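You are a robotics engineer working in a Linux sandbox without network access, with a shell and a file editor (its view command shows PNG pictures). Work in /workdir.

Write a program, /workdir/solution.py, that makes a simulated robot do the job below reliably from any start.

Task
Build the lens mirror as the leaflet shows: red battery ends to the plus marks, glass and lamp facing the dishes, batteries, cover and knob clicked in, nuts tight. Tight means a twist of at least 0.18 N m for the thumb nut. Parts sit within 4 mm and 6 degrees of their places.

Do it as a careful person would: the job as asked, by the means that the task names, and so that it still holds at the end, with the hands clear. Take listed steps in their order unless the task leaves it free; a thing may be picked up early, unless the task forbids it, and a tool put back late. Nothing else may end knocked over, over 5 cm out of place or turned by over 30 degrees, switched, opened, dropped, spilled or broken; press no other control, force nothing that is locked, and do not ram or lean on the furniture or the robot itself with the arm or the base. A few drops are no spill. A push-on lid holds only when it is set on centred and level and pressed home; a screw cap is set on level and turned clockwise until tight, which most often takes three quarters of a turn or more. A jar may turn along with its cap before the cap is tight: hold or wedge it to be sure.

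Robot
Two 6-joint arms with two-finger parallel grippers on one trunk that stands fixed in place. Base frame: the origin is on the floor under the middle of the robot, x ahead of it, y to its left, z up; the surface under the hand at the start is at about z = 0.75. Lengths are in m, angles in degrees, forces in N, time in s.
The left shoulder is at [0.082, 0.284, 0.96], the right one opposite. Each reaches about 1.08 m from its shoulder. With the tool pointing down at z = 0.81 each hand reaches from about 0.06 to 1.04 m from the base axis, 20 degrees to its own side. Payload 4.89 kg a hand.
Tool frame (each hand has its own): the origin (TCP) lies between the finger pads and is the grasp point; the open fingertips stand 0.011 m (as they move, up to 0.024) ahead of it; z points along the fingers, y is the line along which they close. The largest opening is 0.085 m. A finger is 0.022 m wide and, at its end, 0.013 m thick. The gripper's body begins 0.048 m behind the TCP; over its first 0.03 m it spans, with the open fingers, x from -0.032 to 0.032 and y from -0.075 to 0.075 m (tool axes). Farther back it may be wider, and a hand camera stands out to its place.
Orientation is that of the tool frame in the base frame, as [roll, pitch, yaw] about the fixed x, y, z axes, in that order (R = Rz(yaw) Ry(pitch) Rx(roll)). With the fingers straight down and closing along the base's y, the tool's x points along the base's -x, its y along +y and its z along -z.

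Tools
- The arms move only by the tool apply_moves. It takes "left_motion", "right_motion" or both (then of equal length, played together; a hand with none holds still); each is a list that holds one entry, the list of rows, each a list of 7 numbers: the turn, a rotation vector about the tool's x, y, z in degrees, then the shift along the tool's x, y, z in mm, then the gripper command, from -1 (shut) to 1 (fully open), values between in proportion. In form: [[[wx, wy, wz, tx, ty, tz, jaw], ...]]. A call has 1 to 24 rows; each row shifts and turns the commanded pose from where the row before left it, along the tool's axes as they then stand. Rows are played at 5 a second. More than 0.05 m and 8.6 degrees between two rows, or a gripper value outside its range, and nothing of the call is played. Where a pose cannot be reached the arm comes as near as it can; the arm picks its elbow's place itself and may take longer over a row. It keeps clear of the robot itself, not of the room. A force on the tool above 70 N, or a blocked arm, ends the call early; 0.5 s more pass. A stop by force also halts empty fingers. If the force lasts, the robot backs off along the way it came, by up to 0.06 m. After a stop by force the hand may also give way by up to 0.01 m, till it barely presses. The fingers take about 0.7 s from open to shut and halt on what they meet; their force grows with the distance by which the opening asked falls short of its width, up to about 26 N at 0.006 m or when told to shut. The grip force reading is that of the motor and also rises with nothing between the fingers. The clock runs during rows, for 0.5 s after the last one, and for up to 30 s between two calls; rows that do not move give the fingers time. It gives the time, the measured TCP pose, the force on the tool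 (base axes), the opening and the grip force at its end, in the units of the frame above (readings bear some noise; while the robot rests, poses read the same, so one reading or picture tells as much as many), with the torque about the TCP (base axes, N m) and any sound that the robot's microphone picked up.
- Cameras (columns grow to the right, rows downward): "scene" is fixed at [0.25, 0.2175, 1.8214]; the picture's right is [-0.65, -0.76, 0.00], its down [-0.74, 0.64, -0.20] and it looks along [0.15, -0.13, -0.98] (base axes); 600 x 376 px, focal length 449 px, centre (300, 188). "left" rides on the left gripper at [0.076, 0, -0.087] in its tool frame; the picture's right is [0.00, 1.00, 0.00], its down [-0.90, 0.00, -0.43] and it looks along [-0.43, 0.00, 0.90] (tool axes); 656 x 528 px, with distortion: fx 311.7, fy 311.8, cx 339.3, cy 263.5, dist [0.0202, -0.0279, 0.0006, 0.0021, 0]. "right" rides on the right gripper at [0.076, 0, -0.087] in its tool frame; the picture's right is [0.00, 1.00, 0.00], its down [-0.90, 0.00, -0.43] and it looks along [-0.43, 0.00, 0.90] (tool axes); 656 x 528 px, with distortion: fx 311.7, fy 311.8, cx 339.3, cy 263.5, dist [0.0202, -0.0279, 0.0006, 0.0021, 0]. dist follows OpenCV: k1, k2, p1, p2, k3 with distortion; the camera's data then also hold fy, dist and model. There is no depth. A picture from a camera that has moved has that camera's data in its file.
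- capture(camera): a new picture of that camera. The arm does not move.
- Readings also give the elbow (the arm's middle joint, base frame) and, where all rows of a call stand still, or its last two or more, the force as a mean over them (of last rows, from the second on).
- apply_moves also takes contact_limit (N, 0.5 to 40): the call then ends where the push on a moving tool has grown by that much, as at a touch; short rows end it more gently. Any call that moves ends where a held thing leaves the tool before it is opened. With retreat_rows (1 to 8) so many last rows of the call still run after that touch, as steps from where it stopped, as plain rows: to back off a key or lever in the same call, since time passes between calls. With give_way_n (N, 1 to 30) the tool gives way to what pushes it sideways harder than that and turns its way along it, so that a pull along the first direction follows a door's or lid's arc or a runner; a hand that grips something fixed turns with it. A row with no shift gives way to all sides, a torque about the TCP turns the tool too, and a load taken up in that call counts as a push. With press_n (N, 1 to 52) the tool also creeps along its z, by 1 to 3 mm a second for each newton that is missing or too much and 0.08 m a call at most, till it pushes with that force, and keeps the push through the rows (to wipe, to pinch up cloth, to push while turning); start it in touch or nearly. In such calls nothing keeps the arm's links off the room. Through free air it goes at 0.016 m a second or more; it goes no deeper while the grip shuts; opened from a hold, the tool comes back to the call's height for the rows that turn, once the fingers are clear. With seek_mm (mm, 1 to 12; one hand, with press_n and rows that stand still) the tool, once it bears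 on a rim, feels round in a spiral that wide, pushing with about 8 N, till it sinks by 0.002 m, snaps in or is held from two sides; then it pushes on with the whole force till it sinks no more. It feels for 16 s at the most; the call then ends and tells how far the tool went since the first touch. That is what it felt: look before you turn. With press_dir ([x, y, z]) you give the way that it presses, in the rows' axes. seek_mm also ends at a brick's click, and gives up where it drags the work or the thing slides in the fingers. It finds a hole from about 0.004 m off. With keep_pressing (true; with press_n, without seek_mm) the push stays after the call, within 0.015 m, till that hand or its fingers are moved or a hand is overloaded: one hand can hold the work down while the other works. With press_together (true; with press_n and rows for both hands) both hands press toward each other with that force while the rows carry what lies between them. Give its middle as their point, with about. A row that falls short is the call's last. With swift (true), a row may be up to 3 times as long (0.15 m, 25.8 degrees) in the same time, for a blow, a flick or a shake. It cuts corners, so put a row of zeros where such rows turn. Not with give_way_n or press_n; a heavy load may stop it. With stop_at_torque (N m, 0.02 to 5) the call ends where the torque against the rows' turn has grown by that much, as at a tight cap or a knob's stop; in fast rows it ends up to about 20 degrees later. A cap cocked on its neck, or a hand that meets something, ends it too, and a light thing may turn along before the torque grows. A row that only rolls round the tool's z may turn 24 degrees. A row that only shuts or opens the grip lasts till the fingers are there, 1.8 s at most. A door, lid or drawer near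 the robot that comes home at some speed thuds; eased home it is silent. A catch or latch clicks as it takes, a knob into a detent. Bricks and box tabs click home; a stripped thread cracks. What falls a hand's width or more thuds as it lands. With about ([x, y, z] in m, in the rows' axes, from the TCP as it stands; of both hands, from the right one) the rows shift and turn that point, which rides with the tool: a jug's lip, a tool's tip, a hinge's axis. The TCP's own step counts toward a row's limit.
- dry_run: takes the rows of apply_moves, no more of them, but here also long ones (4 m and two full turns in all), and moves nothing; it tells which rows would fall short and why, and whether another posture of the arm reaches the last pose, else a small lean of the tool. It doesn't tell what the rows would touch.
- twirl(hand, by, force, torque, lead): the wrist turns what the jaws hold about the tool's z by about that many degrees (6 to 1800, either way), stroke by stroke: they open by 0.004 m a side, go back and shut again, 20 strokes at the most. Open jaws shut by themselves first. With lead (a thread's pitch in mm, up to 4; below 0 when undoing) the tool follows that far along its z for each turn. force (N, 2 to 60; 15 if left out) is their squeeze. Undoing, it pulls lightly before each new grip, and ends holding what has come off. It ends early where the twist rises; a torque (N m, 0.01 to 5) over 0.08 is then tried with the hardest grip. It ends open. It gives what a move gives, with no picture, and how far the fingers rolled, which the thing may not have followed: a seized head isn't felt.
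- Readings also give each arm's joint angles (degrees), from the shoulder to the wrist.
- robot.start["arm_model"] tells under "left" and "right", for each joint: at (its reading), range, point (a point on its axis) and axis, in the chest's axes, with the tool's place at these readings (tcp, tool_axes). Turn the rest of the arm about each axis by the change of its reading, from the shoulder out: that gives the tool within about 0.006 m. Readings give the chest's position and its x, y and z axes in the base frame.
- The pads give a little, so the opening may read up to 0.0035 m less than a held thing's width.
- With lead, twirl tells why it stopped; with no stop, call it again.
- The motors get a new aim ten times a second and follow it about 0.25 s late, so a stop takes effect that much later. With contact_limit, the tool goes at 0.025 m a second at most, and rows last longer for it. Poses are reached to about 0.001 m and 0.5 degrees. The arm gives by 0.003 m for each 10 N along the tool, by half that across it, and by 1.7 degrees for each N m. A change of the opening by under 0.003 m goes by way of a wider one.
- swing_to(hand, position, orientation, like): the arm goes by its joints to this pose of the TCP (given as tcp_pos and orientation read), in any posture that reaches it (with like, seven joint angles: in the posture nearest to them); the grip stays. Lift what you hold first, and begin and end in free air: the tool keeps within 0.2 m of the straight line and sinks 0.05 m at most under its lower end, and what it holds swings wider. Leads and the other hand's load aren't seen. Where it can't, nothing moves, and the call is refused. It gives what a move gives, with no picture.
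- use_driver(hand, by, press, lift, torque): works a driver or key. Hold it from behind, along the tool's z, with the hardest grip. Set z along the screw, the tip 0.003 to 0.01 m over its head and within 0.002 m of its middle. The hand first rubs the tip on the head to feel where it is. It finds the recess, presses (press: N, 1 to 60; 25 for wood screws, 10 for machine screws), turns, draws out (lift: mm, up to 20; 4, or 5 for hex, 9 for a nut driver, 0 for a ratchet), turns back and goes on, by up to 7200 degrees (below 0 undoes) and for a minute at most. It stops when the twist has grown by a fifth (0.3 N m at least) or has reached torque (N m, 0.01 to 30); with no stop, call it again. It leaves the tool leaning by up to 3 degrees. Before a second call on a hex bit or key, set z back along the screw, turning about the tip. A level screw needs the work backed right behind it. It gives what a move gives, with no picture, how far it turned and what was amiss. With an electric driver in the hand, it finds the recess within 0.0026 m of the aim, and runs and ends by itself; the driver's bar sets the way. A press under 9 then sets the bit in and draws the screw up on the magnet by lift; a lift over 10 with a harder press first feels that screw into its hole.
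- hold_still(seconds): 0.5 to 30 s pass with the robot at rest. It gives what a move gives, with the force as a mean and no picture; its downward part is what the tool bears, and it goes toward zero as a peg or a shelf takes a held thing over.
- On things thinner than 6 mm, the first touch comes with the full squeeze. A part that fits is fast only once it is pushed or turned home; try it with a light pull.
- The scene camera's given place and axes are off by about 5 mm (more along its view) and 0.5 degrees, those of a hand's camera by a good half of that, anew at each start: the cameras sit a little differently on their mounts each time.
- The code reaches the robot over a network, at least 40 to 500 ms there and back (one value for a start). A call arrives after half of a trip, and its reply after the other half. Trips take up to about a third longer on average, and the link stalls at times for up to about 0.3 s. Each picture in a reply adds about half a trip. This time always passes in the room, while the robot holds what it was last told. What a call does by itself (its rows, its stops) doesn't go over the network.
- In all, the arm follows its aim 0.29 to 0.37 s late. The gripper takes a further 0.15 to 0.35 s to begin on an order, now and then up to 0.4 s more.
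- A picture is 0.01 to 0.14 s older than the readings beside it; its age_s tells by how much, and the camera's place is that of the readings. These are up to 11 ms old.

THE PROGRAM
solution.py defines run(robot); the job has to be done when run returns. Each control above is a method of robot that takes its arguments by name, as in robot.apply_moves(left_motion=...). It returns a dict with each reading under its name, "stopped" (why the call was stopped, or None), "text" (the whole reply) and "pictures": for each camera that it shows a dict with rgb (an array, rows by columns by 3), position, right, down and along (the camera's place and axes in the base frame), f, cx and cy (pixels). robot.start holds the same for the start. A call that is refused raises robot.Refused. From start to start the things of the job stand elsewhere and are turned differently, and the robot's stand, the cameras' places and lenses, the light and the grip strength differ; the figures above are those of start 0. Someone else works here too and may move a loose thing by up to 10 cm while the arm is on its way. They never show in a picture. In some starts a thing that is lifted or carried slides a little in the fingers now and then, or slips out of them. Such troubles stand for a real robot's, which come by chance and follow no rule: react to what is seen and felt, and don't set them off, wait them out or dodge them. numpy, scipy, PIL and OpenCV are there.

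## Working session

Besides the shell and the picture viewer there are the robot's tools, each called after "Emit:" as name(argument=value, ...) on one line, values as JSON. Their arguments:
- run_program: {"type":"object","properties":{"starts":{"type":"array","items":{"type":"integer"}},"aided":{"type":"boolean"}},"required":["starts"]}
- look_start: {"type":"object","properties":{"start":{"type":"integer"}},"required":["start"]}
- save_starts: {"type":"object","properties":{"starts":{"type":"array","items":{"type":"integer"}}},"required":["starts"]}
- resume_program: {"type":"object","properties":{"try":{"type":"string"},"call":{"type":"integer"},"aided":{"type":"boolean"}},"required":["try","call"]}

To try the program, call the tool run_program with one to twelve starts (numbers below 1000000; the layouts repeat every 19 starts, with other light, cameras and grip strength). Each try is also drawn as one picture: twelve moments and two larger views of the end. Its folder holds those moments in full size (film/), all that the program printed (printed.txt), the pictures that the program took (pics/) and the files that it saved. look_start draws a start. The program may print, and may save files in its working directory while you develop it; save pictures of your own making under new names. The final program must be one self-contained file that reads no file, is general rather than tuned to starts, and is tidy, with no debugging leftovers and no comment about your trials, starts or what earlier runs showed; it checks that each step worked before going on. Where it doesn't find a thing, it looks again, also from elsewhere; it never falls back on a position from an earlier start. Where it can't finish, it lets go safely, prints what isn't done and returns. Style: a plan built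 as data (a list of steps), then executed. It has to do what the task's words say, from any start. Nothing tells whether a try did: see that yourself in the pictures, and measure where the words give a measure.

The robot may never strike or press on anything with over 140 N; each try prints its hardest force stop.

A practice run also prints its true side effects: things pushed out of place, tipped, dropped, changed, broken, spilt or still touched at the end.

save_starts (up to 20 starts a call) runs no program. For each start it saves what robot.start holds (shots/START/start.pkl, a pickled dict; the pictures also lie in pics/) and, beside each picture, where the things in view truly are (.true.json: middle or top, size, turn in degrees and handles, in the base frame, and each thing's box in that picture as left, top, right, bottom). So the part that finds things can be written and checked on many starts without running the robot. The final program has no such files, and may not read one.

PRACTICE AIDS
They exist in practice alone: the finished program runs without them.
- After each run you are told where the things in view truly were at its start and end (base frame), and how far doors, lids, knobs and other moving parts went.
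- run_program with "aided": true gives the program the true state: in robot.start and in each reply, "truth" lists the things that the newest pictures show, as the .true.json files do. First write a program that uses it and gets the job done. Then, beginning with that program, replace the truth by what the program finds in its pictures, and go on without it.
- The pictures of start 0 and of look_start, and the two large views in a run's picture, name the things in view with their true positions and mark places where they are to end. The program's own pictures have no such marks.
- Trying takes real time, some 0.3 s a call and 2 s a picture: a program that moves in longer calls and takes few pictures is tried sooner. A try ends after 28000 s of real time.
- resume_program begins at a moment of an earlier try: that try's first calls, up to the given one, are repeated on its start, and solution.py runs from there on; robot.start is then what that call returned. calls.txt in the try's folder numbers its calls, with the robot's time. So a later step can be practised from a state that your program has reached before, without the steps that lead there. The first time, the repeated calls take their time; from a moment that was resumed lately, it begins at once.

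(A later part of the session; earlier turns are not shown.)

```bash
cd /workdir && cat dev/trace.py dev/fake.py dev/util.py dev/build.py dev/mont.py; ls runs
```

```text
# ===== development trace (not part of the final program) =====
import pickle as _pk, time as _time, traceback as _tb
_LOG = open('trace.txt', 'w'); _N = {'pic': 0, 'call': 0, 'clock': 0, 'step': 'start'}; _B = {}
_NAMES = {'battery': 'battery', 'cover': 'battery cover', 'knob': 'dimmer knob', 'blue dish': 'lens dish', 'green dish': 'lens dish',
          'post': 'grooved post', 'mirror': 'round mirror', 'lamp bar': 'lamp bar', 'nut': 'thumb nut'}
def _log(*a):
    print(f"[{_N['call']} {_N['clock']:.0f}]", *a, file=_LOG); _LOG.flush()
def _show(p):
    return f"{np.round(p[:3,3]*1e3,1).tolist()} {np.round(Rotation.from_matrix(p[:3,:3]).as_euler('xyz',degrees=True),1).tolist()}".replace(', ', ',')
def _true(part):
    T = _N.get('truth') or []; f = _N.get('foot')
    c = part.kind.corners(); m = carry(part.pose, (c.min(0) + c.max(0)) / 2)
    T = [t for t in T if t['name'] == _NAMES[part.kind.name]]
    if not T or f is None: return ''
    t = min(T, key=lambda t: np.linalg.norm(np.array(t['centre']) - f - m))
    return f"est-true {np.round((m - np.array(t['centre']) + f) * 1e3, 1).tolist()} tilt {t['tilt']} yaw {t['yaw']}"
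class _Proxy:
    def __init__(s, r): s.r = r; s.start = r.start; s.Refused = r.Refused
    def __getattr__(s, name):
        def call(**kw):
            _N['call'] += 1
            r = getattr(s.r, name)(**kw)
            if r.get('truth'):
                _N['truth'] = r['truth']
                for t in r['truth']:
                    if t['name'] == 'mirror foot' and 'foot' not in _N: _N['foot'] = np.array(t['centre']) + [0.0004, 0.0004, 0.0085]
            if name == 'capture':
                _N['pic'] += 1; _N['reply'] = r; return r
            _N['clock'] = r.get('clock', 0)
            side = kw.get('hand') or [k for k in kw if k.endswith('_motion')][0][:-7]
            keep = [l.replace("the force on the tool changed by as much as was asked; the commanded pose now lies on the row's line, as far along as the tool got", 'TOUCH')[:170]
                    for l in r['text'].split('\n') if not l.startswith(('left_', 'right_', 'chest', 'clock'))]
            opts = {k: v for k, v in kw.items() if not k.endswith('_motion') and k != 'press_dir'}
            arm = [a for a in _B['b'].arms if a.side == side][0]
            z = carry(arm.frame, np.array(r[side + '_tcp_pos']))
            _log('   .', side[0], name[:5], len(kw.get(side + '_motion', [[]])[0]), opts or '', np.round(z * 1e3, 1).tolist(), r[side + '_orientation'], 'f', r[side + '_ft_force'], 'gap', r[side + '_finger_gap'], keep or '')
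            if name == 'twirl' and 'keys' not in _N: _N['keys'] = 1; _log({k: v for k, v in r.items() if not k.startswith(('left_', 'right_', 'chest', 'text', 'truth'))})
            return r
        return call
def _wrap(cls, name, after=None, before=None):
    f = getattr(cls, name)
    def g(self, *a, **k):
        if before: before(self, *a, **k)
        t = _time.process_time(); r = f(self, *a, **k)
        if after: after(self, r, _time.process_time() - t, *a, **k)
        return r
    setattr(cls, name, g)
def _captured(arm, view, dt):
    b = _B['b']; n = f"v{_N['pic']:03d}"; view.name = n
    g = b.grasp
    _pk.dump(dict(picture={k: v for k, v in _N['reply']['pictures'][arm.side].items() if k != 'rgb'}, side=arm.side, gap=arm.gap, mount=arm.mount, frame=arm.frame, error=arm.camera_error, step=_N['step'],
                  truth=_N['reply'].get('truth'), foot=_N.get('foot'), parts=[(p.kind.name, p.pose, p.built) for p in b.bench.parts], leaflets=[(l.corners, l.faces) for l in b.bench.leaflets],
                  held=g and (b.bench.parts.index(g.part), g.hold)), open(n + '.pkl', 'wb'))
    cv2.imwrite(n + '.png', view.pixels[:, :, ::-1]); _log('   pic', n, arm.side, 'drift', round(distance(view.tool, arm.pose) * 1e3, 2))
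_wrap(Arm, 'capture', _captured)
_wrap(Builder, '__init__', before=lambda b, r: _B.update(b=b))
_wrap(Builder, 'carry_out', before=lambda b, s: (_N.update(step=s.name), _log('STEP', s.name)))
_wrap(Builder, 'get_bearings', lambda b, r, dt: [_log('CAL', a.side, _show(inverse(a.frame)), _show(a.camera_error)) for a in b.arms] + [_log('LEAF', [(np.round(l.low, 3).tolist(), np.round(l.high, 3).tolist()) for l in b.bench.leaflets])])
_wrap(Builder, 'take_stock', lambda b, r, dt, v: [_log('STOCK', round(dt), len(b.bench.parts))] + [_log('    ', p.kind.name, _show(p.pose)) for p in b.bench.parts if not p.built])
_wrap(Builder, 'choose_grasp', lambda b, r, dt, s: _log(' GRASP', r[0].arm.side, r[1], 'part', _show(r[0].part.pose), 'hold', _show(r[0].hold), r[0].opening, round(dt, 1)))
_wrap(Builder, 'refit', lambda b, r, dt, p, v, d, *a: _log('  FIT', p.kind.name, [x.name for x in v], d[0], r.seen.tolist(), r.matched.tolist(), round(r.share, 2), _show(r.pose), 'moved', _show(at((r.pose - p.pose)[:3, 3], r.pose @ inverse(p.pose))), _true(Part(p.kind, r.pose))))
_wrap(Builder, 'measure_hold', lambda b, r, dt: _log('  HOLD', _show(b.grasp.hold), 'frame', _show(inverse(b.grasp.arm.frame))))
_wrap(Builder, 'height_over', lambda b, r, dt, s: _log('  height', round(r * 1e3, 2)))
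_wrap(Builder, 'recover', before=lambda b: _log('TROUBLE', _tb.format_exc().strip().split('\n')[-1]))
_run = run
def run(robot):
    try: _run(_Proxy(robot))
    except BaseException:
        _log(_tb.format_exc()); raise
    finally: _log('END', 'pics', _N['pic'], 'cpu', round(_time.process_time()))
"""A kinematic stand-in for the robot, to check the planning offline on the true layouts."""
from util import *
import json
KN={'battery':BATTERY,'battery cover':COVER,'dimmer knob':KNOB,'lens dish':BLUE_DISH,'grooved post':POST,'round mirror':MIRROR,'lamp bar':BAR,'thumb nut':NUT}
def layout(s):
    T={}
    for f in glob.glob(f'/workdir/shots/{s}/pics/*.true.json'):
        d=json.load(open(f)); d=d if isinstance(d,list) else [v for v in d.values() if isinstance(v,list) and v and isinstance(v[0],dict)][0]
        for t in d: T[(t['name'],tuple(t['centre']))]=t
    return list(T.values())
class R:
    def __init__(s,n): s.start=pickle.load(open(f'/workdir/shots/{n}/start.pkl','rb'))
def builder(n):
    T=layout(n); F=np.array([t for t in T if t['name']=='mirror foot'][0]['centre'])+[0.0004,0.0004,0.0085]
    b=Builder(R(n)); dishes=[BLUE_DISH,GREEN_DISH]
    for a in b.arms: a.frame=shift(*-F)
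    b.bench.parts=[Part(k,r) for k in KIT for r in k.racks]
    for t in T:
        if t['name']=='mirror leaflet':
            b.bench.leaflets=[box(-4,15,-240,240,-150,160,shift(*(t['centre']-F))@turn('z',t['yaw']+90)@turn('y',26)@shift(-0.03))]
        k=KN.get(t['name'])
        if k and not k.racks:
            if k is BLUE_DISH: k=dishes.pop()
            c=k.corners(); m=(c.min(0)+c.max(0))/2; p=t['centre']-F
            W=ways_to_lie(k,shift(*p)@turn('z',t['yaw']+90)); P=min(W,key=lambda w:abs(angle_between(w[:3,2],UP)-t['tilt']*(t['tilt']<40)))
            if k is BATTERY and p[2]>-0.0215: P=W[0]
            b.bench.parts.append(Part(k,at(p-P[:3,:3]@m,P)))
    return b
def jump(arm,pose):
    arm.joints=arm.joints_for(pose); arm.reading=inverse(arm.frame)@pose
if __name__=='__main__':
  for n in map(int,sys.argv[1:]):
    b=builder(n); out=[]; t0=time.time()
    for a in b.arms: jump(a,a.frame@shift(0.42,0.52*a.outward,1.1)@POINTING_DOWN)
    for step in PLAN:
        try:
            if not b.bench.loose(step.kind): out.append(step.name+' MISSING'); continue
            g,ok=b.choose_grasp(step); a=g.arm; a.opening=g.opening
            lean=angle_between(-g.hold[:3,2],UP); tool=g.part.pose@g.hold
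            gap=b.bench.gaps(a,tool,a.joints_for(tool),g.opening,[o for o in b.bench.obstacles(g.part) if o is not TABLE and o is not BOARD]).min(initial=0.012)
            b.bench.route(a,g.part.pose@raised(g.hold,APPROACH)); jump(a,raised(tool,0.03))
            note=f"{a.side[0]}{'' if ok else ' STAGE'}{f' lean{lean:.0f}' if lean>1 else ''}{' narrow' if g.opening<(g.grip.width+7)*MM else ''}{f' gap{gap*1e3:.0f}' if gap<0.006 else ''}{' w%d'%g.grip.width if g.grip is not step.kind.grips[0] else ''}"
            if ok:
                S=b.seats(step,step.release); bu,i=b.bench.best_seat(g,S,b.bench.obstacles(g.part))
                goal=raised(b.seats(step)[i],(step.entry+18)*MM)@g.hold; c,sp=b.bench.route(a,goal,g); jump(a,goal)
                note+=f" h{(c[1]@inverse(g.hold))[2,3]*1e3:.0f}"
            else: b.bench.free_spots(g.part)
            g.part.pose=step.seat; g.part.built=True
            v=b.bench.viewpoint(a,carry(g.part.pose,g.part.kind.skin[::9]),[TABLE],[]); b.bench.route(a,v); jump(a,v)
            out.append(step.kind.name[:5]+':'+note)
        except Trouble as e: out.append(f'{step.name} !!{e}'); p=b.bench.loose(step.kind)[0]; p.pose=step.seat; p.built=True
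    print(n,round(time.time()-t0),' | '.join(out),flush=True)
import pickle,glob,os,time,sys
from lib import *
np.set_printoptions(suppress=True,linewidth=200)
MOUNT=shift(0.076, 0, -0.087) @ turn('y', -25.5) @ turn('z', 90)
def loadview(f,cal=None):
    r=pickle.load(open(f,'rb')); side=list(r['pictures'])[0]
    gap=r['last'][side+'_finger_gap'] if 'last' in r else 0.085
    v=View(r['pictures'][side],MOUNT,gap); v.side=side; v.truth=r.get('truth'); v.name=os.path.basename(f)[:-4]; v.last=r.get('last')
    if cal: v.place(*cal[side])
    return v
def draw(kind,pose,view,blockers=(),size=None,out=300,reach=1.5):
    px=view.project(kind.corners(pose)); c=(px.min(0)+px.max(0))/2; h=size or (px.max(0)-px.min(0)).max()/2*1.25+5
    k=out/(2*h); M=np.array([[k,0,out/2-k*c[0]],[0,k,out/2-k*c[1]]])
    im=cv2.warpAffine(view.pixels,M,(out,out),flags=cv2.INTER_CUBIC)[:,:,::-1].copy()
    s,n,e=match_edges(kind,pose,view,blockers,reach); p=view.project(carry(pose,s))
    for a,b,nn in zip(p,e,n):
        ok=np.isfinite(b[0]) and abs((a-b)@nn)<0.9
        cv2.circle(im,tuple(np.round(M@np.r_[a,1]).astype(int)),1,(255,255,255) if ok else (255,0,255),-1)
    cv2.putText(im,getattr(view,'name',''),(2,12),0,0.4,(0,255,255),1)
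    return im
def sheet(ims,cols,f='/workdir/tmp/a.png'):
    ims=list(ims)
    while len(ims)%cols: ims.append(ims[0]*0)
    cv2.imwrite(f,np.vstack([np.hstack(ims[i:i+cols]) for i in range(0,len(ims),cols)]))
def show(p): return f"{np.round(p[:3,3]*1e3,1)} {np.round(Rotation.from_matrix(p[:3,:3]).as_euler('xyz',degrees=True),1)}"
import glob,sys
src=''.join(open(f).read() for f in sorted(glob.glob('/workdir/src/*.py')))
open('/workdir/dev/lib.py','w').write(src)
if len(sys.argv)>1:
    open('/workdir/solution.py','w').write(src.rstrip('\n')+'\n'+''.join(open(f).read() for f in sys.argv[1:] if f!='final'))
import sys,cv2,numpy as np
# mont.py out cols scale crop(x0,y0,x1,y1|-) files...
out,cols,sc,crop=sys.argv[1],int(sys.argv[2]),float(sys.argv[3]),sys.argv[4]
ims=[]
for f in sys.argv[5:]:
    im=cv2.imread(f)
    if crop!='-':
        x0,y0,x1,y1=map(int,crop.split(',')); im=im[y0:y1,x0:x1]
    im=cv2.resize(im,None,fx=sc,fy=sc,interpolation=cv2.INTER_CUBIC if sc>1 else cv2.INTER_AREA)
    cv2.putText(im,f.split('/')[-1][:-4],(4,16),0,0.55,(0,255,255),1)
    ims.append(im)
h=max(i.shape[0] for i in ims); w=max(i.shape[1] for i in ims)
ims=[np.pad(i,((0,h-i.shape[0]),(0,w-i.shape[1]),(0,0))) for i in ims]
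while len(ims)%cols: ims.append(ims[0]*0)
cv2.imwrite(out,np.vstack([np.hstack(ims[i:i+cols]) for i in range(0,len(ims),cols)]))
002_start1
003_start0
004_start0
005_start0
006_start0
007_start1
007_start12
007_start4
007_start6
```

View /workdir/start0/pics/000_scene.png

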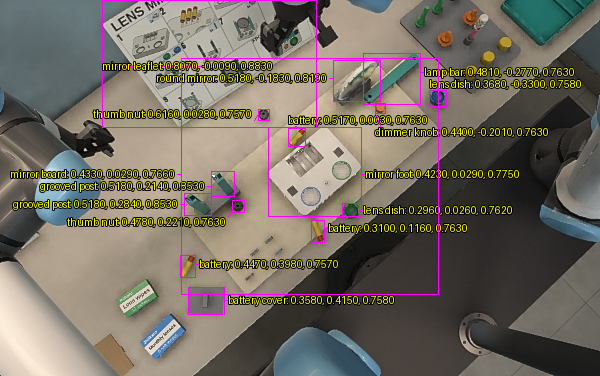

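```bash
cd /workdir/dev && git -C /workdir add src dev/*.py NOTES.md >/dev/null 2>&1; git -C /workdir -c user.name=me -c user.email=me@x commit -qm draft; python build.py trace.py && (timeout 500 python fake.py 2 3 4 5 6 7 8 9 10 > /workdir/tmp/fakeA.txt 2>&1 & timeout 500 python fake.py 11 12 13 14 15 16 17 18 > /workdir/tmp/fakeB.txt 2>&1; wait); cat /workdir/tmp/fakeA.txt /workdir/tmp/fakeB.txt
```

```text
2 16 batte:l lean12 h25 | batte:l lean36 narrow gap2 h146 | batte:l lean12 gap4 h25 | cover:l lean36 gap4 w30 h179 | knob:r h36 | blue :r h46 | green:l h46 | post:l h38 | post:l h18 | mirro:r h231 | lamp :r h192 | nut:r h186 | nut:l h186
3 18 batte:l h26 | batte:l h126 | batte:l lean36 h46 | cover:l h19 | knob:r lean12 h36 | blue :r lean12 gap1 h86 | green:l h46 | post:l h38 | post:l h18 | mirro:r h231 | lamp :r h192 | nut:r h186 | nut:l lean12 h186
Traceback (most recent call last):
  File "/workdir/dev/fake.py", line 33, in <module>
    b=builder(n); out=[]; t0=time.time()
  File "/workdir/dev/fake.py", line 14, in builder
    T=layout(n); F=np.array([t for t in T if t['name']=='mirror foot'][0]['centre'])+[0.0004,0.0004,0.0085]
                            ~~~~~~~~~~~~~~~~~~~~~~~~~~~~~~~~~~~~~~~~~~^^^
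IndexError: list index out of range
11 25 batte:l h46 | batte:l h26 | batte:l lean12 h25 | cover:l h98 | dimmer knob !!the fingers have no room at the knob | blue :r h46 | green:r h26 | post:l h38 | post:l h18 | mirro:r h231 | lamp :r gap4 h192 | nut:l h186 | nut:l h186
12 22 batte:l lean12 gap6 h126 | batte:l lean12 h28 | right battery !!the fingers have no room at the battery | cover:l h19 | knob:r h36 | blue :r h46 | green:r lean12 h46 | post:l h38 | post:l h18 | mirro:r h231 | lamp :r h192 | right nut !!the left hand has no clear way | nut:l h186
13 22 batte:l lean24 h26 | batte:l h106 | batte:r STAGE w50 | cover:l h178 | knob:r lean12 h36 | blue :r h46 | green:r h26 | post:l h38 | post:l h18 | mirro:r h231 | lamp :r narrow h192 | nut:r h186 | nut:l h186
Traceback (most recent call last):
  File "/workdir/dev/fake.py", line 33, in <module>
    b=builder(n); out=[]; t0=time.time()
  File "/workdir/dev/fake.py", line 14, in builder
    T=layout(n); F=np.array([t for t in T if t['name']=='mirror foot'][0]['centre'])+[0.0004,0.0004,0.0085]
                            ~~~~~~~~~~~~~~~~~~~~~~~~~~~~~~~~~~~~~~~~~~^^^
IndexError: list index out of rangebash: git: command not found
```

Emit:
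run_program(starts=[0,1,2,3], aided=true)

```text
start 0: the program ran to its end; ended at 1615 s after 570 calls; force stops 0; side effects: none; picture: runs/008_start0/film.png
truly, at the start (base frame, m): grooved post middle [0.518, 0.284, 0.853], turned -90.0 degrees; lens dish middle [0.368, -0.33, 0.758], turned -101.0 degrees; grooved post middle [0.518, 0.214, 0.853], turned -90.0 degrees; lens dish middle [0.296, 0.026, 0.762], turned 116.0 degrees; round mirror middle [0.518, -0.183, 0.819], turned -90.0 degrees; lamp bar middle [0.481, -0.277, 0.763], turned 91.0 degrees; battery middle [0.447, 0.398, 0.757], turned -158.0 degrees; battery middle [0.31, 0.116, 0.763], turned 71.0 degrees; battery middle [0.517, 0.003, 0.763], turned -171.0 degrees; thumb nut middle [0.616, 0.028, 0.757], turned 40.0 degrees; thumb nut middle [0.478, 0.221, 0.763], turned -144.0 degrees; battery cover middle [0.358, 0.415, 0.758], turned -132.0 degrees; dimmer knob middle [0.44, -0.201, 0.763], turned -171.0 degrees; mirror leaflet middle [0.807, -0.009, 0.883], turned -95.0 degrees; mirror foot middle [0.423, 0.029, 0.775], turned -90.0 degrees; mirror board middle [0.433, 0.029, 0.766], turned -90.0 degrees
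truly, at the end (base frame, m): grooved post middle [0.418, 0.102, 0.857], turned -92.0 degrees; lens dish middle [0.381, 0.078, 0.786], turned -74.0 degrees; grooved post middle [0.419, -0.043, 0.858], turned 89.0 degrees; lens dish middle [0.381, -0.018, 0.786], turned 42.0 degrees; round mirror middle [0.418, 0.029, 0.859], turned -90.0 degrees; lamp bar middle [0.416, 0.029, 0.933], turned -89.0 degrees; thumb nut middle [0.418, -0.047, 0.947], turned 19.0 degrees; thumb nut middle [0.418, 0.106, 0.947], turned -179.0 degrees; battery cover middle [0.458, 0.029, 0.79], turned 91.0 degrees; dimmer knob middle [0.381, 0.029, 0.792], turned -139.0 degrees; bottle brush middle [0.428, -0.495, 0.812], turned -90.0 degrees; short peg middle [0.468, -0.54, 0.78], turned -90.0 degrees; long peg middle [0.543, -0.495, 0.795], turned -90.0 degrees; short peg middle [0.468, -0.45, 0.78], turned -90.0 degrees; long peg middle [0.543, -0.555, 0.795], turned -90.0 degrees; washed cap middle [0.361, -0.495, 0.767], turned -90.0 degrees
truly, parts that move: brown mailer right inner wall turns from 90 (shut) to 0 (open) degrees: -0 at the start, -0 to -0 on the way, -0 at the end
done: middle battery
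done: left battery
done: right battery
done: battery cover
done: dimmer knob
done: blue dish
done: green dish
done: right post
done: left post
done: mirror
done: lamp bar
done: right nut
done: left nut
the lens mirror is built

start 1: the program ran to its end; ended at 279 s after 101 calls; force stops 0; side effects: none; picture: runs/008_start1/film.png
truly, at the start (base frame, m): grooved post middle [0.468, 0.284, 0.853], turned -90.0 degrees; lens dish middle [0.252, -0.015, 0.764], turned 136.0 degrees; grooved post middle [0.468, 0.214, 0.853], turned -90.0 degrees; lens dish middle [0.567, -0.114, 0.758], turned 164.0 degrees; round mirror middle [0.468, -0.183, 0.819], turned -90.0 degrees; lamp bar middle [0.405, -0.303, 0.76], turned 6.0 degrees; battery middle [0.373, 0.396, 0.757], turned -94.0 degrees; battery middle [0.281, 0.285, 0.763], turned 98.0 degrees; battery middle [0.594, 0.135, 0.757], turned 167.0 degrees; thumb nut middle [0.216, 0.092, 0.757], turned 126.0 degrees; thumb nut middle [0.262, 0.412, 0.757], turned 157.0 degrees; battery cover middle [0.451, 0.373, 0.762], turned 63.0 degrees; dimmer knob middle [0.505, -0.216, 0.763], turned 157.0 degrees; mirror leaflet middle [0.742, 0.076, 0.883], turned -81.0 degrees; wipes box middle [0.413, 0.53, 0.758], turned -95.0 degrees; mirror foot middle [0.373, 0.029, 0.775], turned -90.0 degrees
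truly, at the end (base frame, m): grooved post middle [0.468, 0.284, 0.853], turned -90.0 degrees; lens dish middle [0.252, -0.015, 0.763], turned 136.0 degrees; grooved post middle [0.468, 0.214, 0.853], turned -90.0 degrees; lens dish middle [0.567, -0.114, 0.758], turned 164.0 degrees; round mirror middle [0.468, -0.183, 0.819], turned -90.0 degrees; lamp bar middle [0.405, -0.303, 0.759], turned 6.0 degrees; battery middle [0.281, 0.285, 0.763], turned 97.0 degrees; battery middle [0.408, 0.029, 0.771], turned -91.0 degrees; thumb nut middle [0.216, 0.092, 0.757], turned 126.0 degrees; thumb nut middle [0.262, 0.412, 0.757], turned 157.0 degrees; battery cover middle [0.451, 0.373, 0.762], turned 63.0 degrees; dimmer knob middle [0.505, -0.216, 0.763], turned 157.0 degrees; bottle brush middle [0.378, -0.495, 0.812], turned -90.0 degrees; long peg middle [0.493, -0.495, 0.795], turned -90.0 degrees; long peg middle [0.493, -0.555, 0.795], turned -90.0 degrees; short peg middle [0.418, -0.54, 0.78], turned -90.0 degrees
truly, parts that move: brown mailer right inner wall turns from 90 (shut) to 0 (open) degrees: -0 at the start, -0 to -0 on the way, -0 at the end; brown mailer right wall top turns from 90 (shut) to 0 (open) degrees: -0 at the start, -0 to -0 on the way, -0 at the end
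done: middle battery
  left battery: the right hand fell short of its aim (out of reach)
  left battery: the right hand fell short of its aim (out of reach)
  left battery: the right hand fell short of its aim (out of reach)
  left battery: the right hand fell short of its aim (out of reach)
  left battery: the right hand fell short of its aim (out of reach)
not done: left battery, right battery, battery cover, dimmer knob, blue dish, green dish, right post, left post, mirror, lamp bar, right nut, left nut

start 2: the program ran to its end; ended at 595 s after 286 calls; force stops 0; side effects: none; picture: runs/008_start2/film.png
truly, at the start (base frame, m): grooved post middle [0.518, 0.284, 0.853], turned -90.0 degrees; lens dish middle [0.31, 0.057, 0.764], turned -140.0 degrees; grooved post middle [0.518, 0.214, 0.853], turned -90.0 degrees; lens dish middle [0.411, -0.147, 0.764], turned -43.0 degrees; round mirror middle [0.518, -0.183, 0.819], turned -90.0 degrees; lamp bar middle [0.616, -0.023, 0.76], turned 51.0 degrees; battery middle [0.399, 0.282, 0.763], turned -156.0 degrees; battery middle [0.533, 0.133, 0.763], turned -65.0 degrees; battery middle [0.307, 0.319, 0.763], turned -180.0 degrees; thumb nut middle [0.489, 0.323, 0.763], turned 94.0 degrees; thumb nut middle [0.322, -0.074, 0.763], turned -74.0 degrees; battery cover middle [0.581, 0.27, 0.762], turned -103.0 degrees; dimmer knob middle [0.321, -0.17, 0.763], turned -23.0 degrees; mirror foot middle [0.423, 0.029, 0.775], turned -90.0 degrees; mirror board middle [0.433, 0.029, 0.766], turned -90.0 degrees; mirror leaflet middle [0.813, 0.12, 0.883], turned -89.0 degrees
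truly, at the end (base frame, m): grooved post middle [0.518, 0.284, 0.853], turned -90.0 degrees; lens dish middle [0.31, 0.057, 0.764], turned -141.0 degrees; grooved post middle [0.518, 0.214, 0.853], turned -90.0 degrees; lens dish middle [0.411, -0.147, 0.764], turned -43.0 degrees; round mirror middle [0.518, -0.183, 0.819], turned -90.0 degrees; lamp bar middle [0.616, -0.023, 0.76], turned 51.0 degrees; battery middle [0.458, 0.051, 0.771], turned -91.0 degrees; battery middle [0.458, 0.029, 0.771], turned -89.0 degrees; battery middle [0.444, 0.248, 0.763], turned -179.0 degrees; thumb nut middle [0.489, 0.323, 0.763], turned 94.0 degrees; thumb nut middle [0.322, -0.074, 0.763], turned -74.0 degrees; battery cover middle [0.581, 0.27, 0.762], turned -103.0 degrees; dimmer knob middle [0.321, -0.17, 0.763], turned -23.0 degrees; bottle brush middle [0.428, -0.495, 0.812], turned -90.0 degrees; short peg middle [0.468, -0.54, 0.78], turned -90.0 degrees; long peg middle [0.543, -0.495, 0.795], turned -90.0 degrees
truly, parts that move: brown mailer right inner wall turns from 90 (shut) to 0 (open) degrees: -0 at the start, -0 to -0 on the way, -0 at the end
done: middle battery
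done: left battery
not done: right battery, battery cover, dimmer knob, blue dish, green dish, right post, left post, mirror, lamp bar, right nut, left nut

start 3: the program ran to its end; ended at 348 s after 127 calls; force stops 0; side effects: none; picture: runs/008_start3/film.png
truly, at the start (base frame, m): grooved post middle [0.468, 0.284, 0.853], turned -90.0 degrees; lens dish middle [0.228, 0.137, 0.758], turned 62.0 degrees; grooved post middle [0.468, 0.214, 0.853], turned -90.0 degrees; lens dish middle [0.534, -0.134, 0.758], turned -24.0 degrees; round mirror middle [0.468, -0.183, 0.819], turned -90.0 degrees; lamp bar middle [0.344, -0.181, 0.763], turned -66.0 degrees; battery middle [0.42, 0.336, 0.763], turned -47.0 degrees; battery middle [0.488, 0.082, 0.763], turned -124.0 degrees; battery middle [0.402, 0.235, 0.763], turned 81.0 degrees; thumb nut middle [0.238, 0.214, 0.757], turned -159.0 degrees; thumb nut middle [0.56, -0.06, 0.757], turned 68.0 degrees; battery cover middle [0.537, 0.163, 0.762], turned -179.0 degrees; dimmer knob middle [0.248, -0.028, 0.761], turned 154.0 degrees; mirror leaflet middle [0.709, 0.057, 0.883], turned -95.0 degrees; wipes box middle [0.413, 0.53, 0.758], turned -95.0 degrees; mirror foot middle [0.373, 0.029, 0.775], turned -90.0 degrees
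truly, at the end (base frame, m): grooved post middle [0.468, 0.284, 0.853], turned -90.0 degrees; lens dish middle [0.228, 0.137, 0.758], turned 62.0 degrees; grooved post middle [0.468, 0.214, 0.853], turned -90.0 degrees; lens dish middle [0.534, -0.134, 0.758], turned -24.0 degrees; round mirror middle [0.468, -0.183, 0.819], turned -90.0 degrees; lamp bar middle [0.344, -0.181, 0.763], turned -66.0 degrees; battery middle [0.408, 0.051, 0.771], turned -89.0 degrees; battery middle [0.408, 0.029, 0.771], turned -90.0 degrees; battery middle [0.402, 0.235, 0.763], turned 81.0 degrees; thumb nut middle [0.238, 0.214, 0.757], turned -159.0 degrees; thumb nut middle [0.56, -0.06, 0.757], turned 68.0 degrees; battery cover middle [0.537, 0.163, 0.762], turned -179.0 degrees; dimmer knob middle [0.248, -0.028, 0.761], turned 154.0 degrees; bottle brush middle [0.378, -0.495, 0.812], turned -90.0 degrees; long peg middle [0.493, -0.495, 0.795], turned -90.0 degrees; long peg middle [0.493, -0.555, 0.795], turned -90.0 degrees
done: middle battery
done: left battery
  right battery: the fingers have no room at the battery
  right battery: the fingers have no room at the battery
  right battery: the fingers have no room at the battery
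  right battery: the fingers have no room at the battery
  right battery: the fingers have no room at the battery
not done: right battery, battery cover, dimmer knob, blue dish, green dish, right post, left post, mirror, lamp bar, right nut, left nut
```

View /workdir/runs/008_start0/film.png

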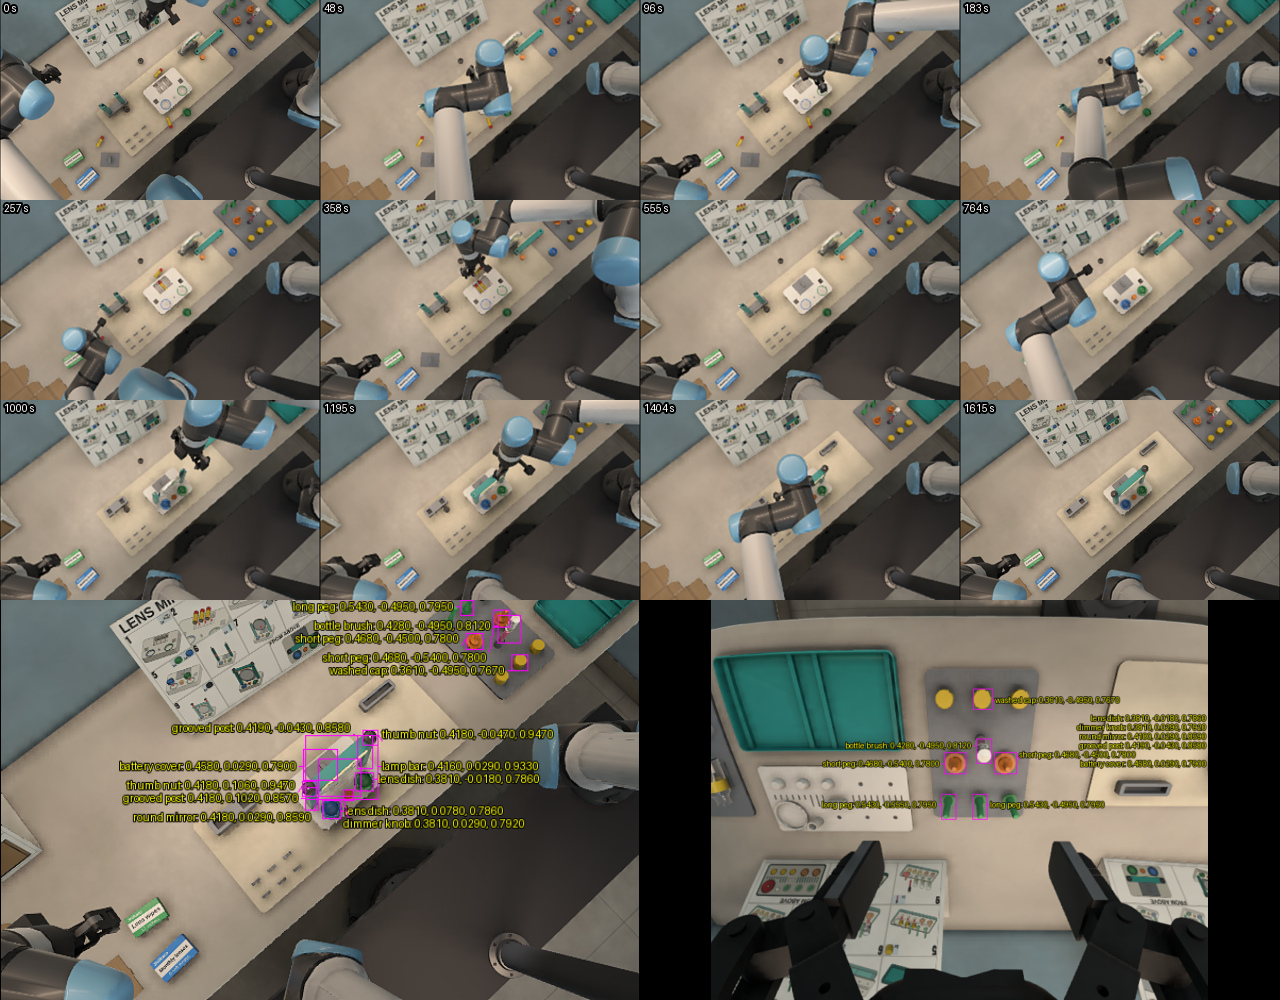

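```bash
cd /workdir/runs; ls 008_start0 | head -5; wc 008_start0/trace.txt; grep -v '   \. \|   pic' 008_start0/trace.txt | cut -c1-260 | head -90
```

```text
calls.txt
film
film.png
pics
printed.txt
   761  18268 108337 008_start0/trace.txt
[43 109] STOCK 29 13
[43 109]      post [95.2,184.9,-24.1] [0.0,0.1,-0.4]
[43 109]      post [95.2,254.8,-24.1] [-0.0,0.1,-0.0]
[43 109]      mirror [95.1,-212.0,35.7] [-0.1,0.3,-0.1]
[43 109]      lamp bar [56.3,-306.1,-21.2] [-0.0,2.9,-179.3]
[43 109]      blue dish [-54.3,-358.9,-25.3] [-0.1,-0.8,1.3]
[43 109]      green dish [-127.6,-2.8,-21.1] [1.1,-13.2,-0.8]
[43 109]      battery [-112.0,87.2,-20.4] [0.4,0.0,160.7]
[43 109]      battery [94.4,-25.1,-20.6] [-0.9,-0.7,-81.0]
[43 109]      battery [23.8,369.6,-26.5] [-1.4,0.1,-67.9]
[43 109]      knob [17.2,-229.9,-19.9] [0.9,-0.2,0.4]
[43 109]      nut [193.3,-1.5,-26.3] [-1.0,2.1,-1.8]
[43 109]      nut [55.2,192.0,-20.4] [-2.1,0.1,1.0]
[43 109]      cover [-65.0,385.7,-32.9] [-0.8,0.4,137.6]
[43 109] CAL left [422.5,29.2,784.8] [0.0,0.0,0.1] [-0.6,1.4,-6.2] [0.2,0.0,-0.0]
[43 109] CAL right [423.4,29.5,783.0] [0.0,0.0,-0.1] [1.8,-1.4,0.8] [-0.1,-0.2,-0.1]
[43 109] LEAF [([0.26, -0.295, -0.041], [0.48, 0.22, 0.247])]
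[43 109] STEP middle battery
[43 109]  GRASP left True part [-112.0,87.2,-20.4] [0.4,0.0,160.7] hold [0.0,-0.0,20.6] [180.0,0.0,-0.0] 0.026000000000000002 2.4
[47 153]   FIT battery ['v019'] 2 [94] [89] 0.95 [-112.3,87.3,-20.1] [0.3,0.1,160.7] moved [-0.2,0.2,0.3] [0.0,-0.1,0.0] est-true [1.1, 0.7, 0.4] tilt 11 yaw 71.0
[60 180]   FIT battery ['v020'] 1.5 [68] [64] 0.94 [34.5,-0.1,25.2] [0.0,-1.2,0.0] moved [0.4,-0.2,-0.2] [-0.0,-1.1,-0.1] est-true [0.9, 0.3, 1.7] tilt 10 yaw -90.0
[60 180]   FIT battery ['v020'] 8 [67] [63] 0.94 [34.3,-0.1,24.9] [0.0,-1.4,0.1] moved [0.2,-0.2,-0.5] [-0.0,-1.2,-0.1] est-true [0.7, 0.3, 1.4] tilt 10 yaw -90.0
[60 180]   HOLD [-0.1,0.2,20.3] [-180.0,1.1,0.1] frame [422.2,29.3,784.8] [0.0,0.0,0.0]
[62 183]   FIT battery ['v021'] 1.5 [68] [61] 0.9 [33.9,-0.1,10.0] [0.3,-0.3,0.1] moved [-0.0,-0.1,-0.1] [-0.0,-0.2,0.0] est-true [1.3, 0.3, 1.5] tilt 10 yaw -90.0
[62 183]   FIT battery ['v021'] 8 [65] [61] 0.94 [33.6,-0.1,9.5] [0.3,-0.0,0.1] moved [-0.4,-0.1,-0.6] [-0.0,0.0,0.0] est-true [1.0, 0.3, 1.0] tilt 10 yaw -90.0
[62 183]   HOLD [0.0,0.3,20.4] [-180.0,1.3,0.1] frame [422.3,29.0,784.8] [0.0,0.0,0.0]
[83 225]   FIT battery ['v022', 'v023'] 2 [81, 78] [74, 46] 0.75 [34.6,0.5,-12.0] [-0.0,-0.1,0.9] moved [-0.4,0.5,0.5] [-0.0,-0.1,0.9] est-true [-0.0, 0.9, 0.5] tilt 11 yaw -89.0
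[83 225] STEP left battery
[83 225]  GRASP left True part [23.8,369.6,-26.5] [-1.4,0.1,-67.9] hold [0.0,-0.0,20.6] [180.0,0.0,-0.0] 0.026000000000000002 1.7
[88 243]   FIT battery ['v024'] 2 [94] [91] 0.97 [24.2,369.5,-26.3] [-1.4,-0.4,-67.6] moved [0.4,-0.0,0.2] [-0.6,-0.2,0.3] est-true [0.6, 0.9, 0.2] tilt 0 yaw -158.0
[100 273]   FIT battery ['v025'] 1.5 [64] [35] 0.55 [34.8,22.2,26.2] [-0.0,0.1,-0.0] moved [0.1,-0.2,-0.0] [-0.0,0.2,-0.3] est-true [0.2, 0.6, 2.7] tilt 0 yaw -90.0
[100 273]   FIT battery ['v025'] 8 [66] [62] 0.94 [35.7,22.1,24.1] [-0.0,-0.7,0.1] moved [0.9,-0.2,-2.1] [-0.0,-0.7,-0.2] est-true [1.1, 0.5, 0.6] tilt 0 yaw -90.0
[100 273]   HOLD [-0.7,0.2,22.5] [-180.0,0.7,0.2] frame [422.5,29.3,784.8] [0.0,0.0,0.1]
[103 277]   FIT battery ['v026'] 1.5 [66] [60] 0.91 [34.1,22.4,10.7] [-0.1,0.0,0.0] moved [0.0,-0.0,-0.0] [-0.0,-0.0,0.0] est-true [0.5, -0.2, 1.2] tilt 1 yaw -90.0
[103 277]   FIT battery ['v026'] 8 [66] [60] 0.91 [34.0,22.4,10.6] [-0.1,0.1,0.0] moved [-0.1,-0.0,-0.2] [-0.0,0.1,0.0] est-true [0.4, -0.2, 1.1] tilt 1 yaw -90.0
[103 277]   HOLD [-0.7,0.3,22.5] [-180.0,0.7,0.2] frame [422.2,29.1,784.8] [0.0,0.0,0.0]
[121 316]   FIT battery ['v027', 'v028'] 2 [80, 78] [73, 49] 0.77 [34.6,22.0,-12.8] [-0.0,0.0,0.5] moved [-0.4,0.0,-0.3] [-0.0,0.0,0.5] est-true [-0.0, 0.4, -0.3] tilt 1 yaw -89.0
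[121 316] STEP right battery
[121 316]  GRASP right False part [94.4,-25.1,-20.6] [-0.9,-0.7,-81.0] hold [0.0,4.3,18.8] [-180.0,-12.0,-90.0] 0.062 2.1
[127 337]   FIT battery ['v029'] 2 [100] [96] 0.96 [94.2,-24.7,-20.2] [-0.9,-0.8,-81.2] moved [-0.1,0.4,0.4] [-0.1,-0.0,-0.2] est-true [0.6, 1.7, 0.3] tilt 11 yaw -171.0
[140 362]   FIT battery ['v030'] 1.5 [132] [93] 0.7 [-79.4,-179.9,5.4] [-0.1,0.0,-89.7] moved [-0.4,0.2,0.2] [0.0,-0.1,-0.1] est-true [-0.0, 0.5, -0.1] tilt 11 yaw -179.0
[140 362]   FIT battery ['v030'] 8 [136] [97] 0.71 [-80.1,-180.1,7.3] [-0.1,0.0,-89.7] moved [-1.1,0.0,2.1] [0.0,-0.1,-0.1] est-true [-0.7, 0.3, 1.8] tilt 11 yaw -179.0
[140 362]   HOLD [0.2,4.5,19.1] [-180.0,-12.1,-90.0] frame [423.4,29.5,783.0] [0.0,0.0,-0.1]
[145 370]   FIT battery ['v031'] 1.5 [120] [101] 0.84 [-78.9,-179.4,-10.9] [0.1,0.1,-89.7] moved [0.1,0.4,-0.1] [0.1,-0.1,-0.0] est-true [0.5, 1.0, -0.4] tilt 11 yaw -179.0
[145 370]   FIT battery ['v031'] 8 [122] [102] 0.84 [-78.8,-179.4,-11.2] [-4.1,0.1,-89.7] moved [0.2,0.4,-0.4] [0.0,4.0,-0.0] est-true [0.6, 1.0, -0.7] tilt 11 yaw -179.0
[145 370]   HOLD [0.6,4.5,19.2] [-179.9,-12.2,-90.0] frame [423.4,29.5,783.0] [0.0,0.0,-0.1]
[154 389]   FIT battery ['v032', 'v033'] 2 [82, 81] [79, 76] 0.95 [-79.9,-179.3,-20.6] [0.1,-0.2,-89.9] moved [0.2,0.7,-0.4] [-0.3,-0.0,0.3] est-true [0.5, 1.1, -0.1] tilt 11 yaw -180.0
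[154 389] STEP right battery
[154 389]  GRASP right True part [-79.9,-179.3,-20.6] [0.1,-0.2,-89.9] hold [-0.0,0.0,20.6] [180.0,0.0,180.0] 0.026000000000000002 0.3
[157 395]   FIT battery ['v034'] 2 [100] [96] 0.96 [-79.9,-179.2,-20.3] [0.1,-0.1,-89.8] moved [-0.0,0.1,0.3] [0.1,0.0,0.1] est-true [0.5, 1.2, 0.2] tilt 11 yaw -180.0
[167 416]   FIT battery ['v035'] 1.5 [65] [61] 0.94 [37.1,-21.9,25.8] [0.3,-0.8,-0.1] moved [1.4,0.4,0.3] [0.1,-0.9,-0.3] est-true [0.5, 0.5, -0.7] tilt 11 yaw -90.0
[167 416]   FIT battery ['v035'] 8 [67] [62] 0.93 [36.0,-21.9,27.6] [0.3,1.2,-0.2] moved [0.2,0.4,2.1] [0.0,1.1,-0.3] est-true [-0.6, 0.5, 1.1] tilt 11 yaw -90.0
[167 416]   HOLD [-1.2,-0.4,20.0] [-180.0,-0.9,-179.7] frame [423.7,29.5,783.2] [0.0,0.0,-0.1]
[170 420]   FIT battery ['v036'] 1.5 [66] [60] 0.91 [34.9,-22.0,11.1] [-0.1,0.0,-0.0] moved [-0.1,0.1,0.1] [0.0,-0.2,0.1] est-true [-0.7, 0.4, -0.4] tilt 11 yaw -90.0
[170 420]   FIT battery ['v036'] 8 [59] [36] 0.61 [39.5,-22.1,9.2] [-0.2,7.7,-0.2] moved [4.5,0.0,-1.7] [-0.0,7.5,-0.1] est-true [3.9, 0.3, -2.3] tilt 11 yaw -90.0
[170 420]   HOLD [-1.1,-0.5,19.9] [-179.9,-1.1,-179.8] frame [423.5,29.5,783.3] [0.0,0.0,-0.1]
[188 459]   FIT battery ['v037', 'v038'] 2 [83, 81] [79, 60] 0.85 [34.2,-21.7,-12.9] [-0.1,-0.2,0.1] moved [-0.8,0.3,-0.4] [-0.1,-0.2,0.1] est-true [-0.4, 0.7, -0.4] tilt 12 yaw -90.0
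[188 459] STEP battery cover
[188 459]  GRASP left True part [-65.0,385.7,-32.9] [-0.8,0.4,137.6] hold [-9.8,0.0,33.0] [180.0,24.0,180.0] 0.024 0.5
[194 480]   FIT cover ['v039'] 2 [186] [139] 0.75 [-65.0,386.1,-33.1] [-0.6,1.0,137.5] moved [-0.0,0.4,-0.2] [-0.5,-0.3,-0.1] est-true [0.2, 0.5, -0.0] tilt 0 yaw -132.0
[208 510]   FIT cover ['v040'] 1.5 [107] [95] 0.89 [32.2,0.1,19.1] [0.6,-1.3,-0.6] moved [-0.8,0.4,-0.3] [0.4,-1.2,-0.2] est-true [1.4, 0.4, -0.8] tilt 1 yaw 90.0
[208 510]   FIT cover ['v040'] 8 [107] [90] 0.84 [32.2,-0.0,19.5] [0.5,-2.3,-0.7] moved [-0.8,0.3,0.1] [0.3,-2.1,-0.3] est-true [1.3, 0.3, -0.4] tilt 1 yaw 90.0
[208 510]   HOLD [-8.3,-0.2,32.8] [-179.6,22.8,-179.7] frame [422.2,29.3,784.9] [0.0,0.0,0.1]
[213 517]   FIT cover ['v041'] 1.5 [107] [79] 0.74 [34.9,-0.0,3.4] [0.5,0.1,-0.3] moved [-0.1,0.1,0.0] [0.1,-0.0,0.1] est-true [1.3, 0.3, -0.5] tilt 1 yaw 90.0
[213 517]   FIT cover ['v041'] 8 [106] [79] 0.75 [35.5,-0.1,4.6] [0.4,-3.0,-0.4] moved [0.5,-0.0,1.1] [-0.0,-3.2,-0.1] est-true [1.5, 0.2, 0.6] tilt 1 yaw 90.0
[213 517]   HOLD [-8.1,-0.2,32.8] [-179.5,22.8,-179.7] frame [422.4,29.1,785.0] [0.0,0.0,0.1]
[219 529]   height -0.39
[219 529]   height -0.39
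[226 544]   FIT cover ['v042', 'v043'] 2 [172, 173] [162, 166] 0.95 [34.8,-0.1,-2.3] [-0.2,0.4,0.4] moved [-0.6,-0.5,0.1] [-0.3,0.8,0.2] est-true [0.3, 0.3, -1.2] tilt 0 yaw 91.0
[226 544] STEP dimmer knob
[226 544]  GRASP right True part [17.2,-229.9,-19.9] [0.9,-0.2,0.4] hold [-0.0,0.0,20.3] [180.0,0.0,180.0] 0.034 2.4
[230 560]   FIT knob ['v044'] 2 [57] [55] 0.96 [17.1,-230.1,-19.8] [0.7,-0.0,0.4] moved [-0.0,-0.2,0.1] [-0.2,0.2,-0.0] est-true [0.5, 0.3, 0.3] tilt 0 yaw -171.0
[240 580]   FIT knob ['v045'] 1.5 [45] [42] 0.93 [-43.1,0.6,35.5] [-0.2,-0.4,30.0] moved [-0.6,-0.1,-0.2] [-0.0,0.1,0.0] est-true [0.3, 0.0, -0.4] tilt 1 yaw -141.0
[240 580]   FIT knob ['v045'] 8 [45] [44] 0.98 [-42.6,1.0,34.6] [-0.2,-2.0,30.0] moved [-0.1,0.2,-1.0] [0.8,-1.3,0.0] est-true [0.8, 0.4, -1.3] tilt 1 yaw -141.0
[240 580]   HOLD [0.2,-0.2,20.2] [-180.0,0.1,180.0] frame [423.2,29.5,783.3] [0.0,0.0,-0.1]
[245 587]   FIT knob ['v046'] 1.5 [45] [38] 0.84 [-41.2,-0.6,21.2] [-0.4,0.1,30.0] moved [-0.0,0.1,-0.1] [0.0,-0.0,-0.0] est-true [0.2, 0.8, -0.7] tilt 1 yaw -141.0
[245 587]   FIT knob ['v046'] 8 [45] [39] 0.87 [-40.8,-0.3,20.6] [-0.4,-1.2,30.0] moved [0.4,0.3,-0.7] [0.7,-1.1,0.0] est-true [0.7, 1.1, -1.3] tilt 1 yaw -141.0
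[245 587]   HOLD [0.1,-0.3,20.3] [-179.9,0.1,180.0] frame [423.3,29.5,783.3] [0.0,0.0,-0.0]
[250 597]   height 4.03
[252 601]   height -0.87
[252 601]   height -0.87
[259 616]   FIT knob ['v047', 'v048'] 2 [50, 50] [43, 42] 0.85 [-42.0,-0.1,8.4] [-0.2,-0.0,29.8] moved [0.1,-0.0,1.0] [0.2,0.0,0.0] est-true [0.4, 0.3, -0.5] tilt 0 yaw -139.0
[259 616] STEP blue dish
[259 616]  GRASP right True part [-54.3,-358.9,-25.3] [-0.1,-0.8,1.3] hold [0.0,0.0,21.8] [180.0,0.0,90.0] 0.05 1.4
[263 629]   FIT blue dish ['v049'] 2 [164] [160] 0.98 [-54.0,-358.9,-25.4] [0.6,-0.3,1.4] moved [0.3,-0.0,-0.1] [0.7,0.5,0.0] est-true [1.4, 0.5, -0.0] tilt 0 yaw -101.0
[276 656]   FIT blue dish ['v050'] 1.5 [186] [172] 0.92 [-40.7,48.3,26.1] [-0.0,0.0,29.9] moved [0.6,-0.2,-0.1] [-0.2,-0.1,0.0] est-true [0.7, 0.7, -0.5] tilt 1 yaw -74.0
[276 656]   FIT blue dish ['v050'] 8 [186] [172] 0.92 [-40.6,48.1,25.9] [-0.2,0.0,29.9] moved [0.7,-0.4,-0.3] [-0.4,-0.2,0.0] est-true [0.8, 0.5, -0.7] tilt 1 yaw -74.0
[276 656]   HOLD [-0.4,0.8,21.9] [180.0,-0.2,90.0] frame [423.4,29.3,783.3] [0.0,0.0,0.1]
[281 663]   FIT blue dish ['v051'] 1.5 [188] [180] 0.96 [-42.1,48.4,11.8] [-0.0,0.1,29.7] moved [0.1,-0.0,-0.1] [-0.1,0.0,-0.0] est-true [0.3, 0.8, 0.2] tilt 1 yaw -74.0
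[281 663]   FIT blue dish ['v051'] 8 [187] [179] 0.96 [-42.0,48.3,11.7] [-0.2,0.1,29.7] moved [0.1,-0.1,-0.2] [-0.2,-0.0,-0.0] est-true [0.4, 0.7, 0.1] tilt 1 yaw -74.0
```

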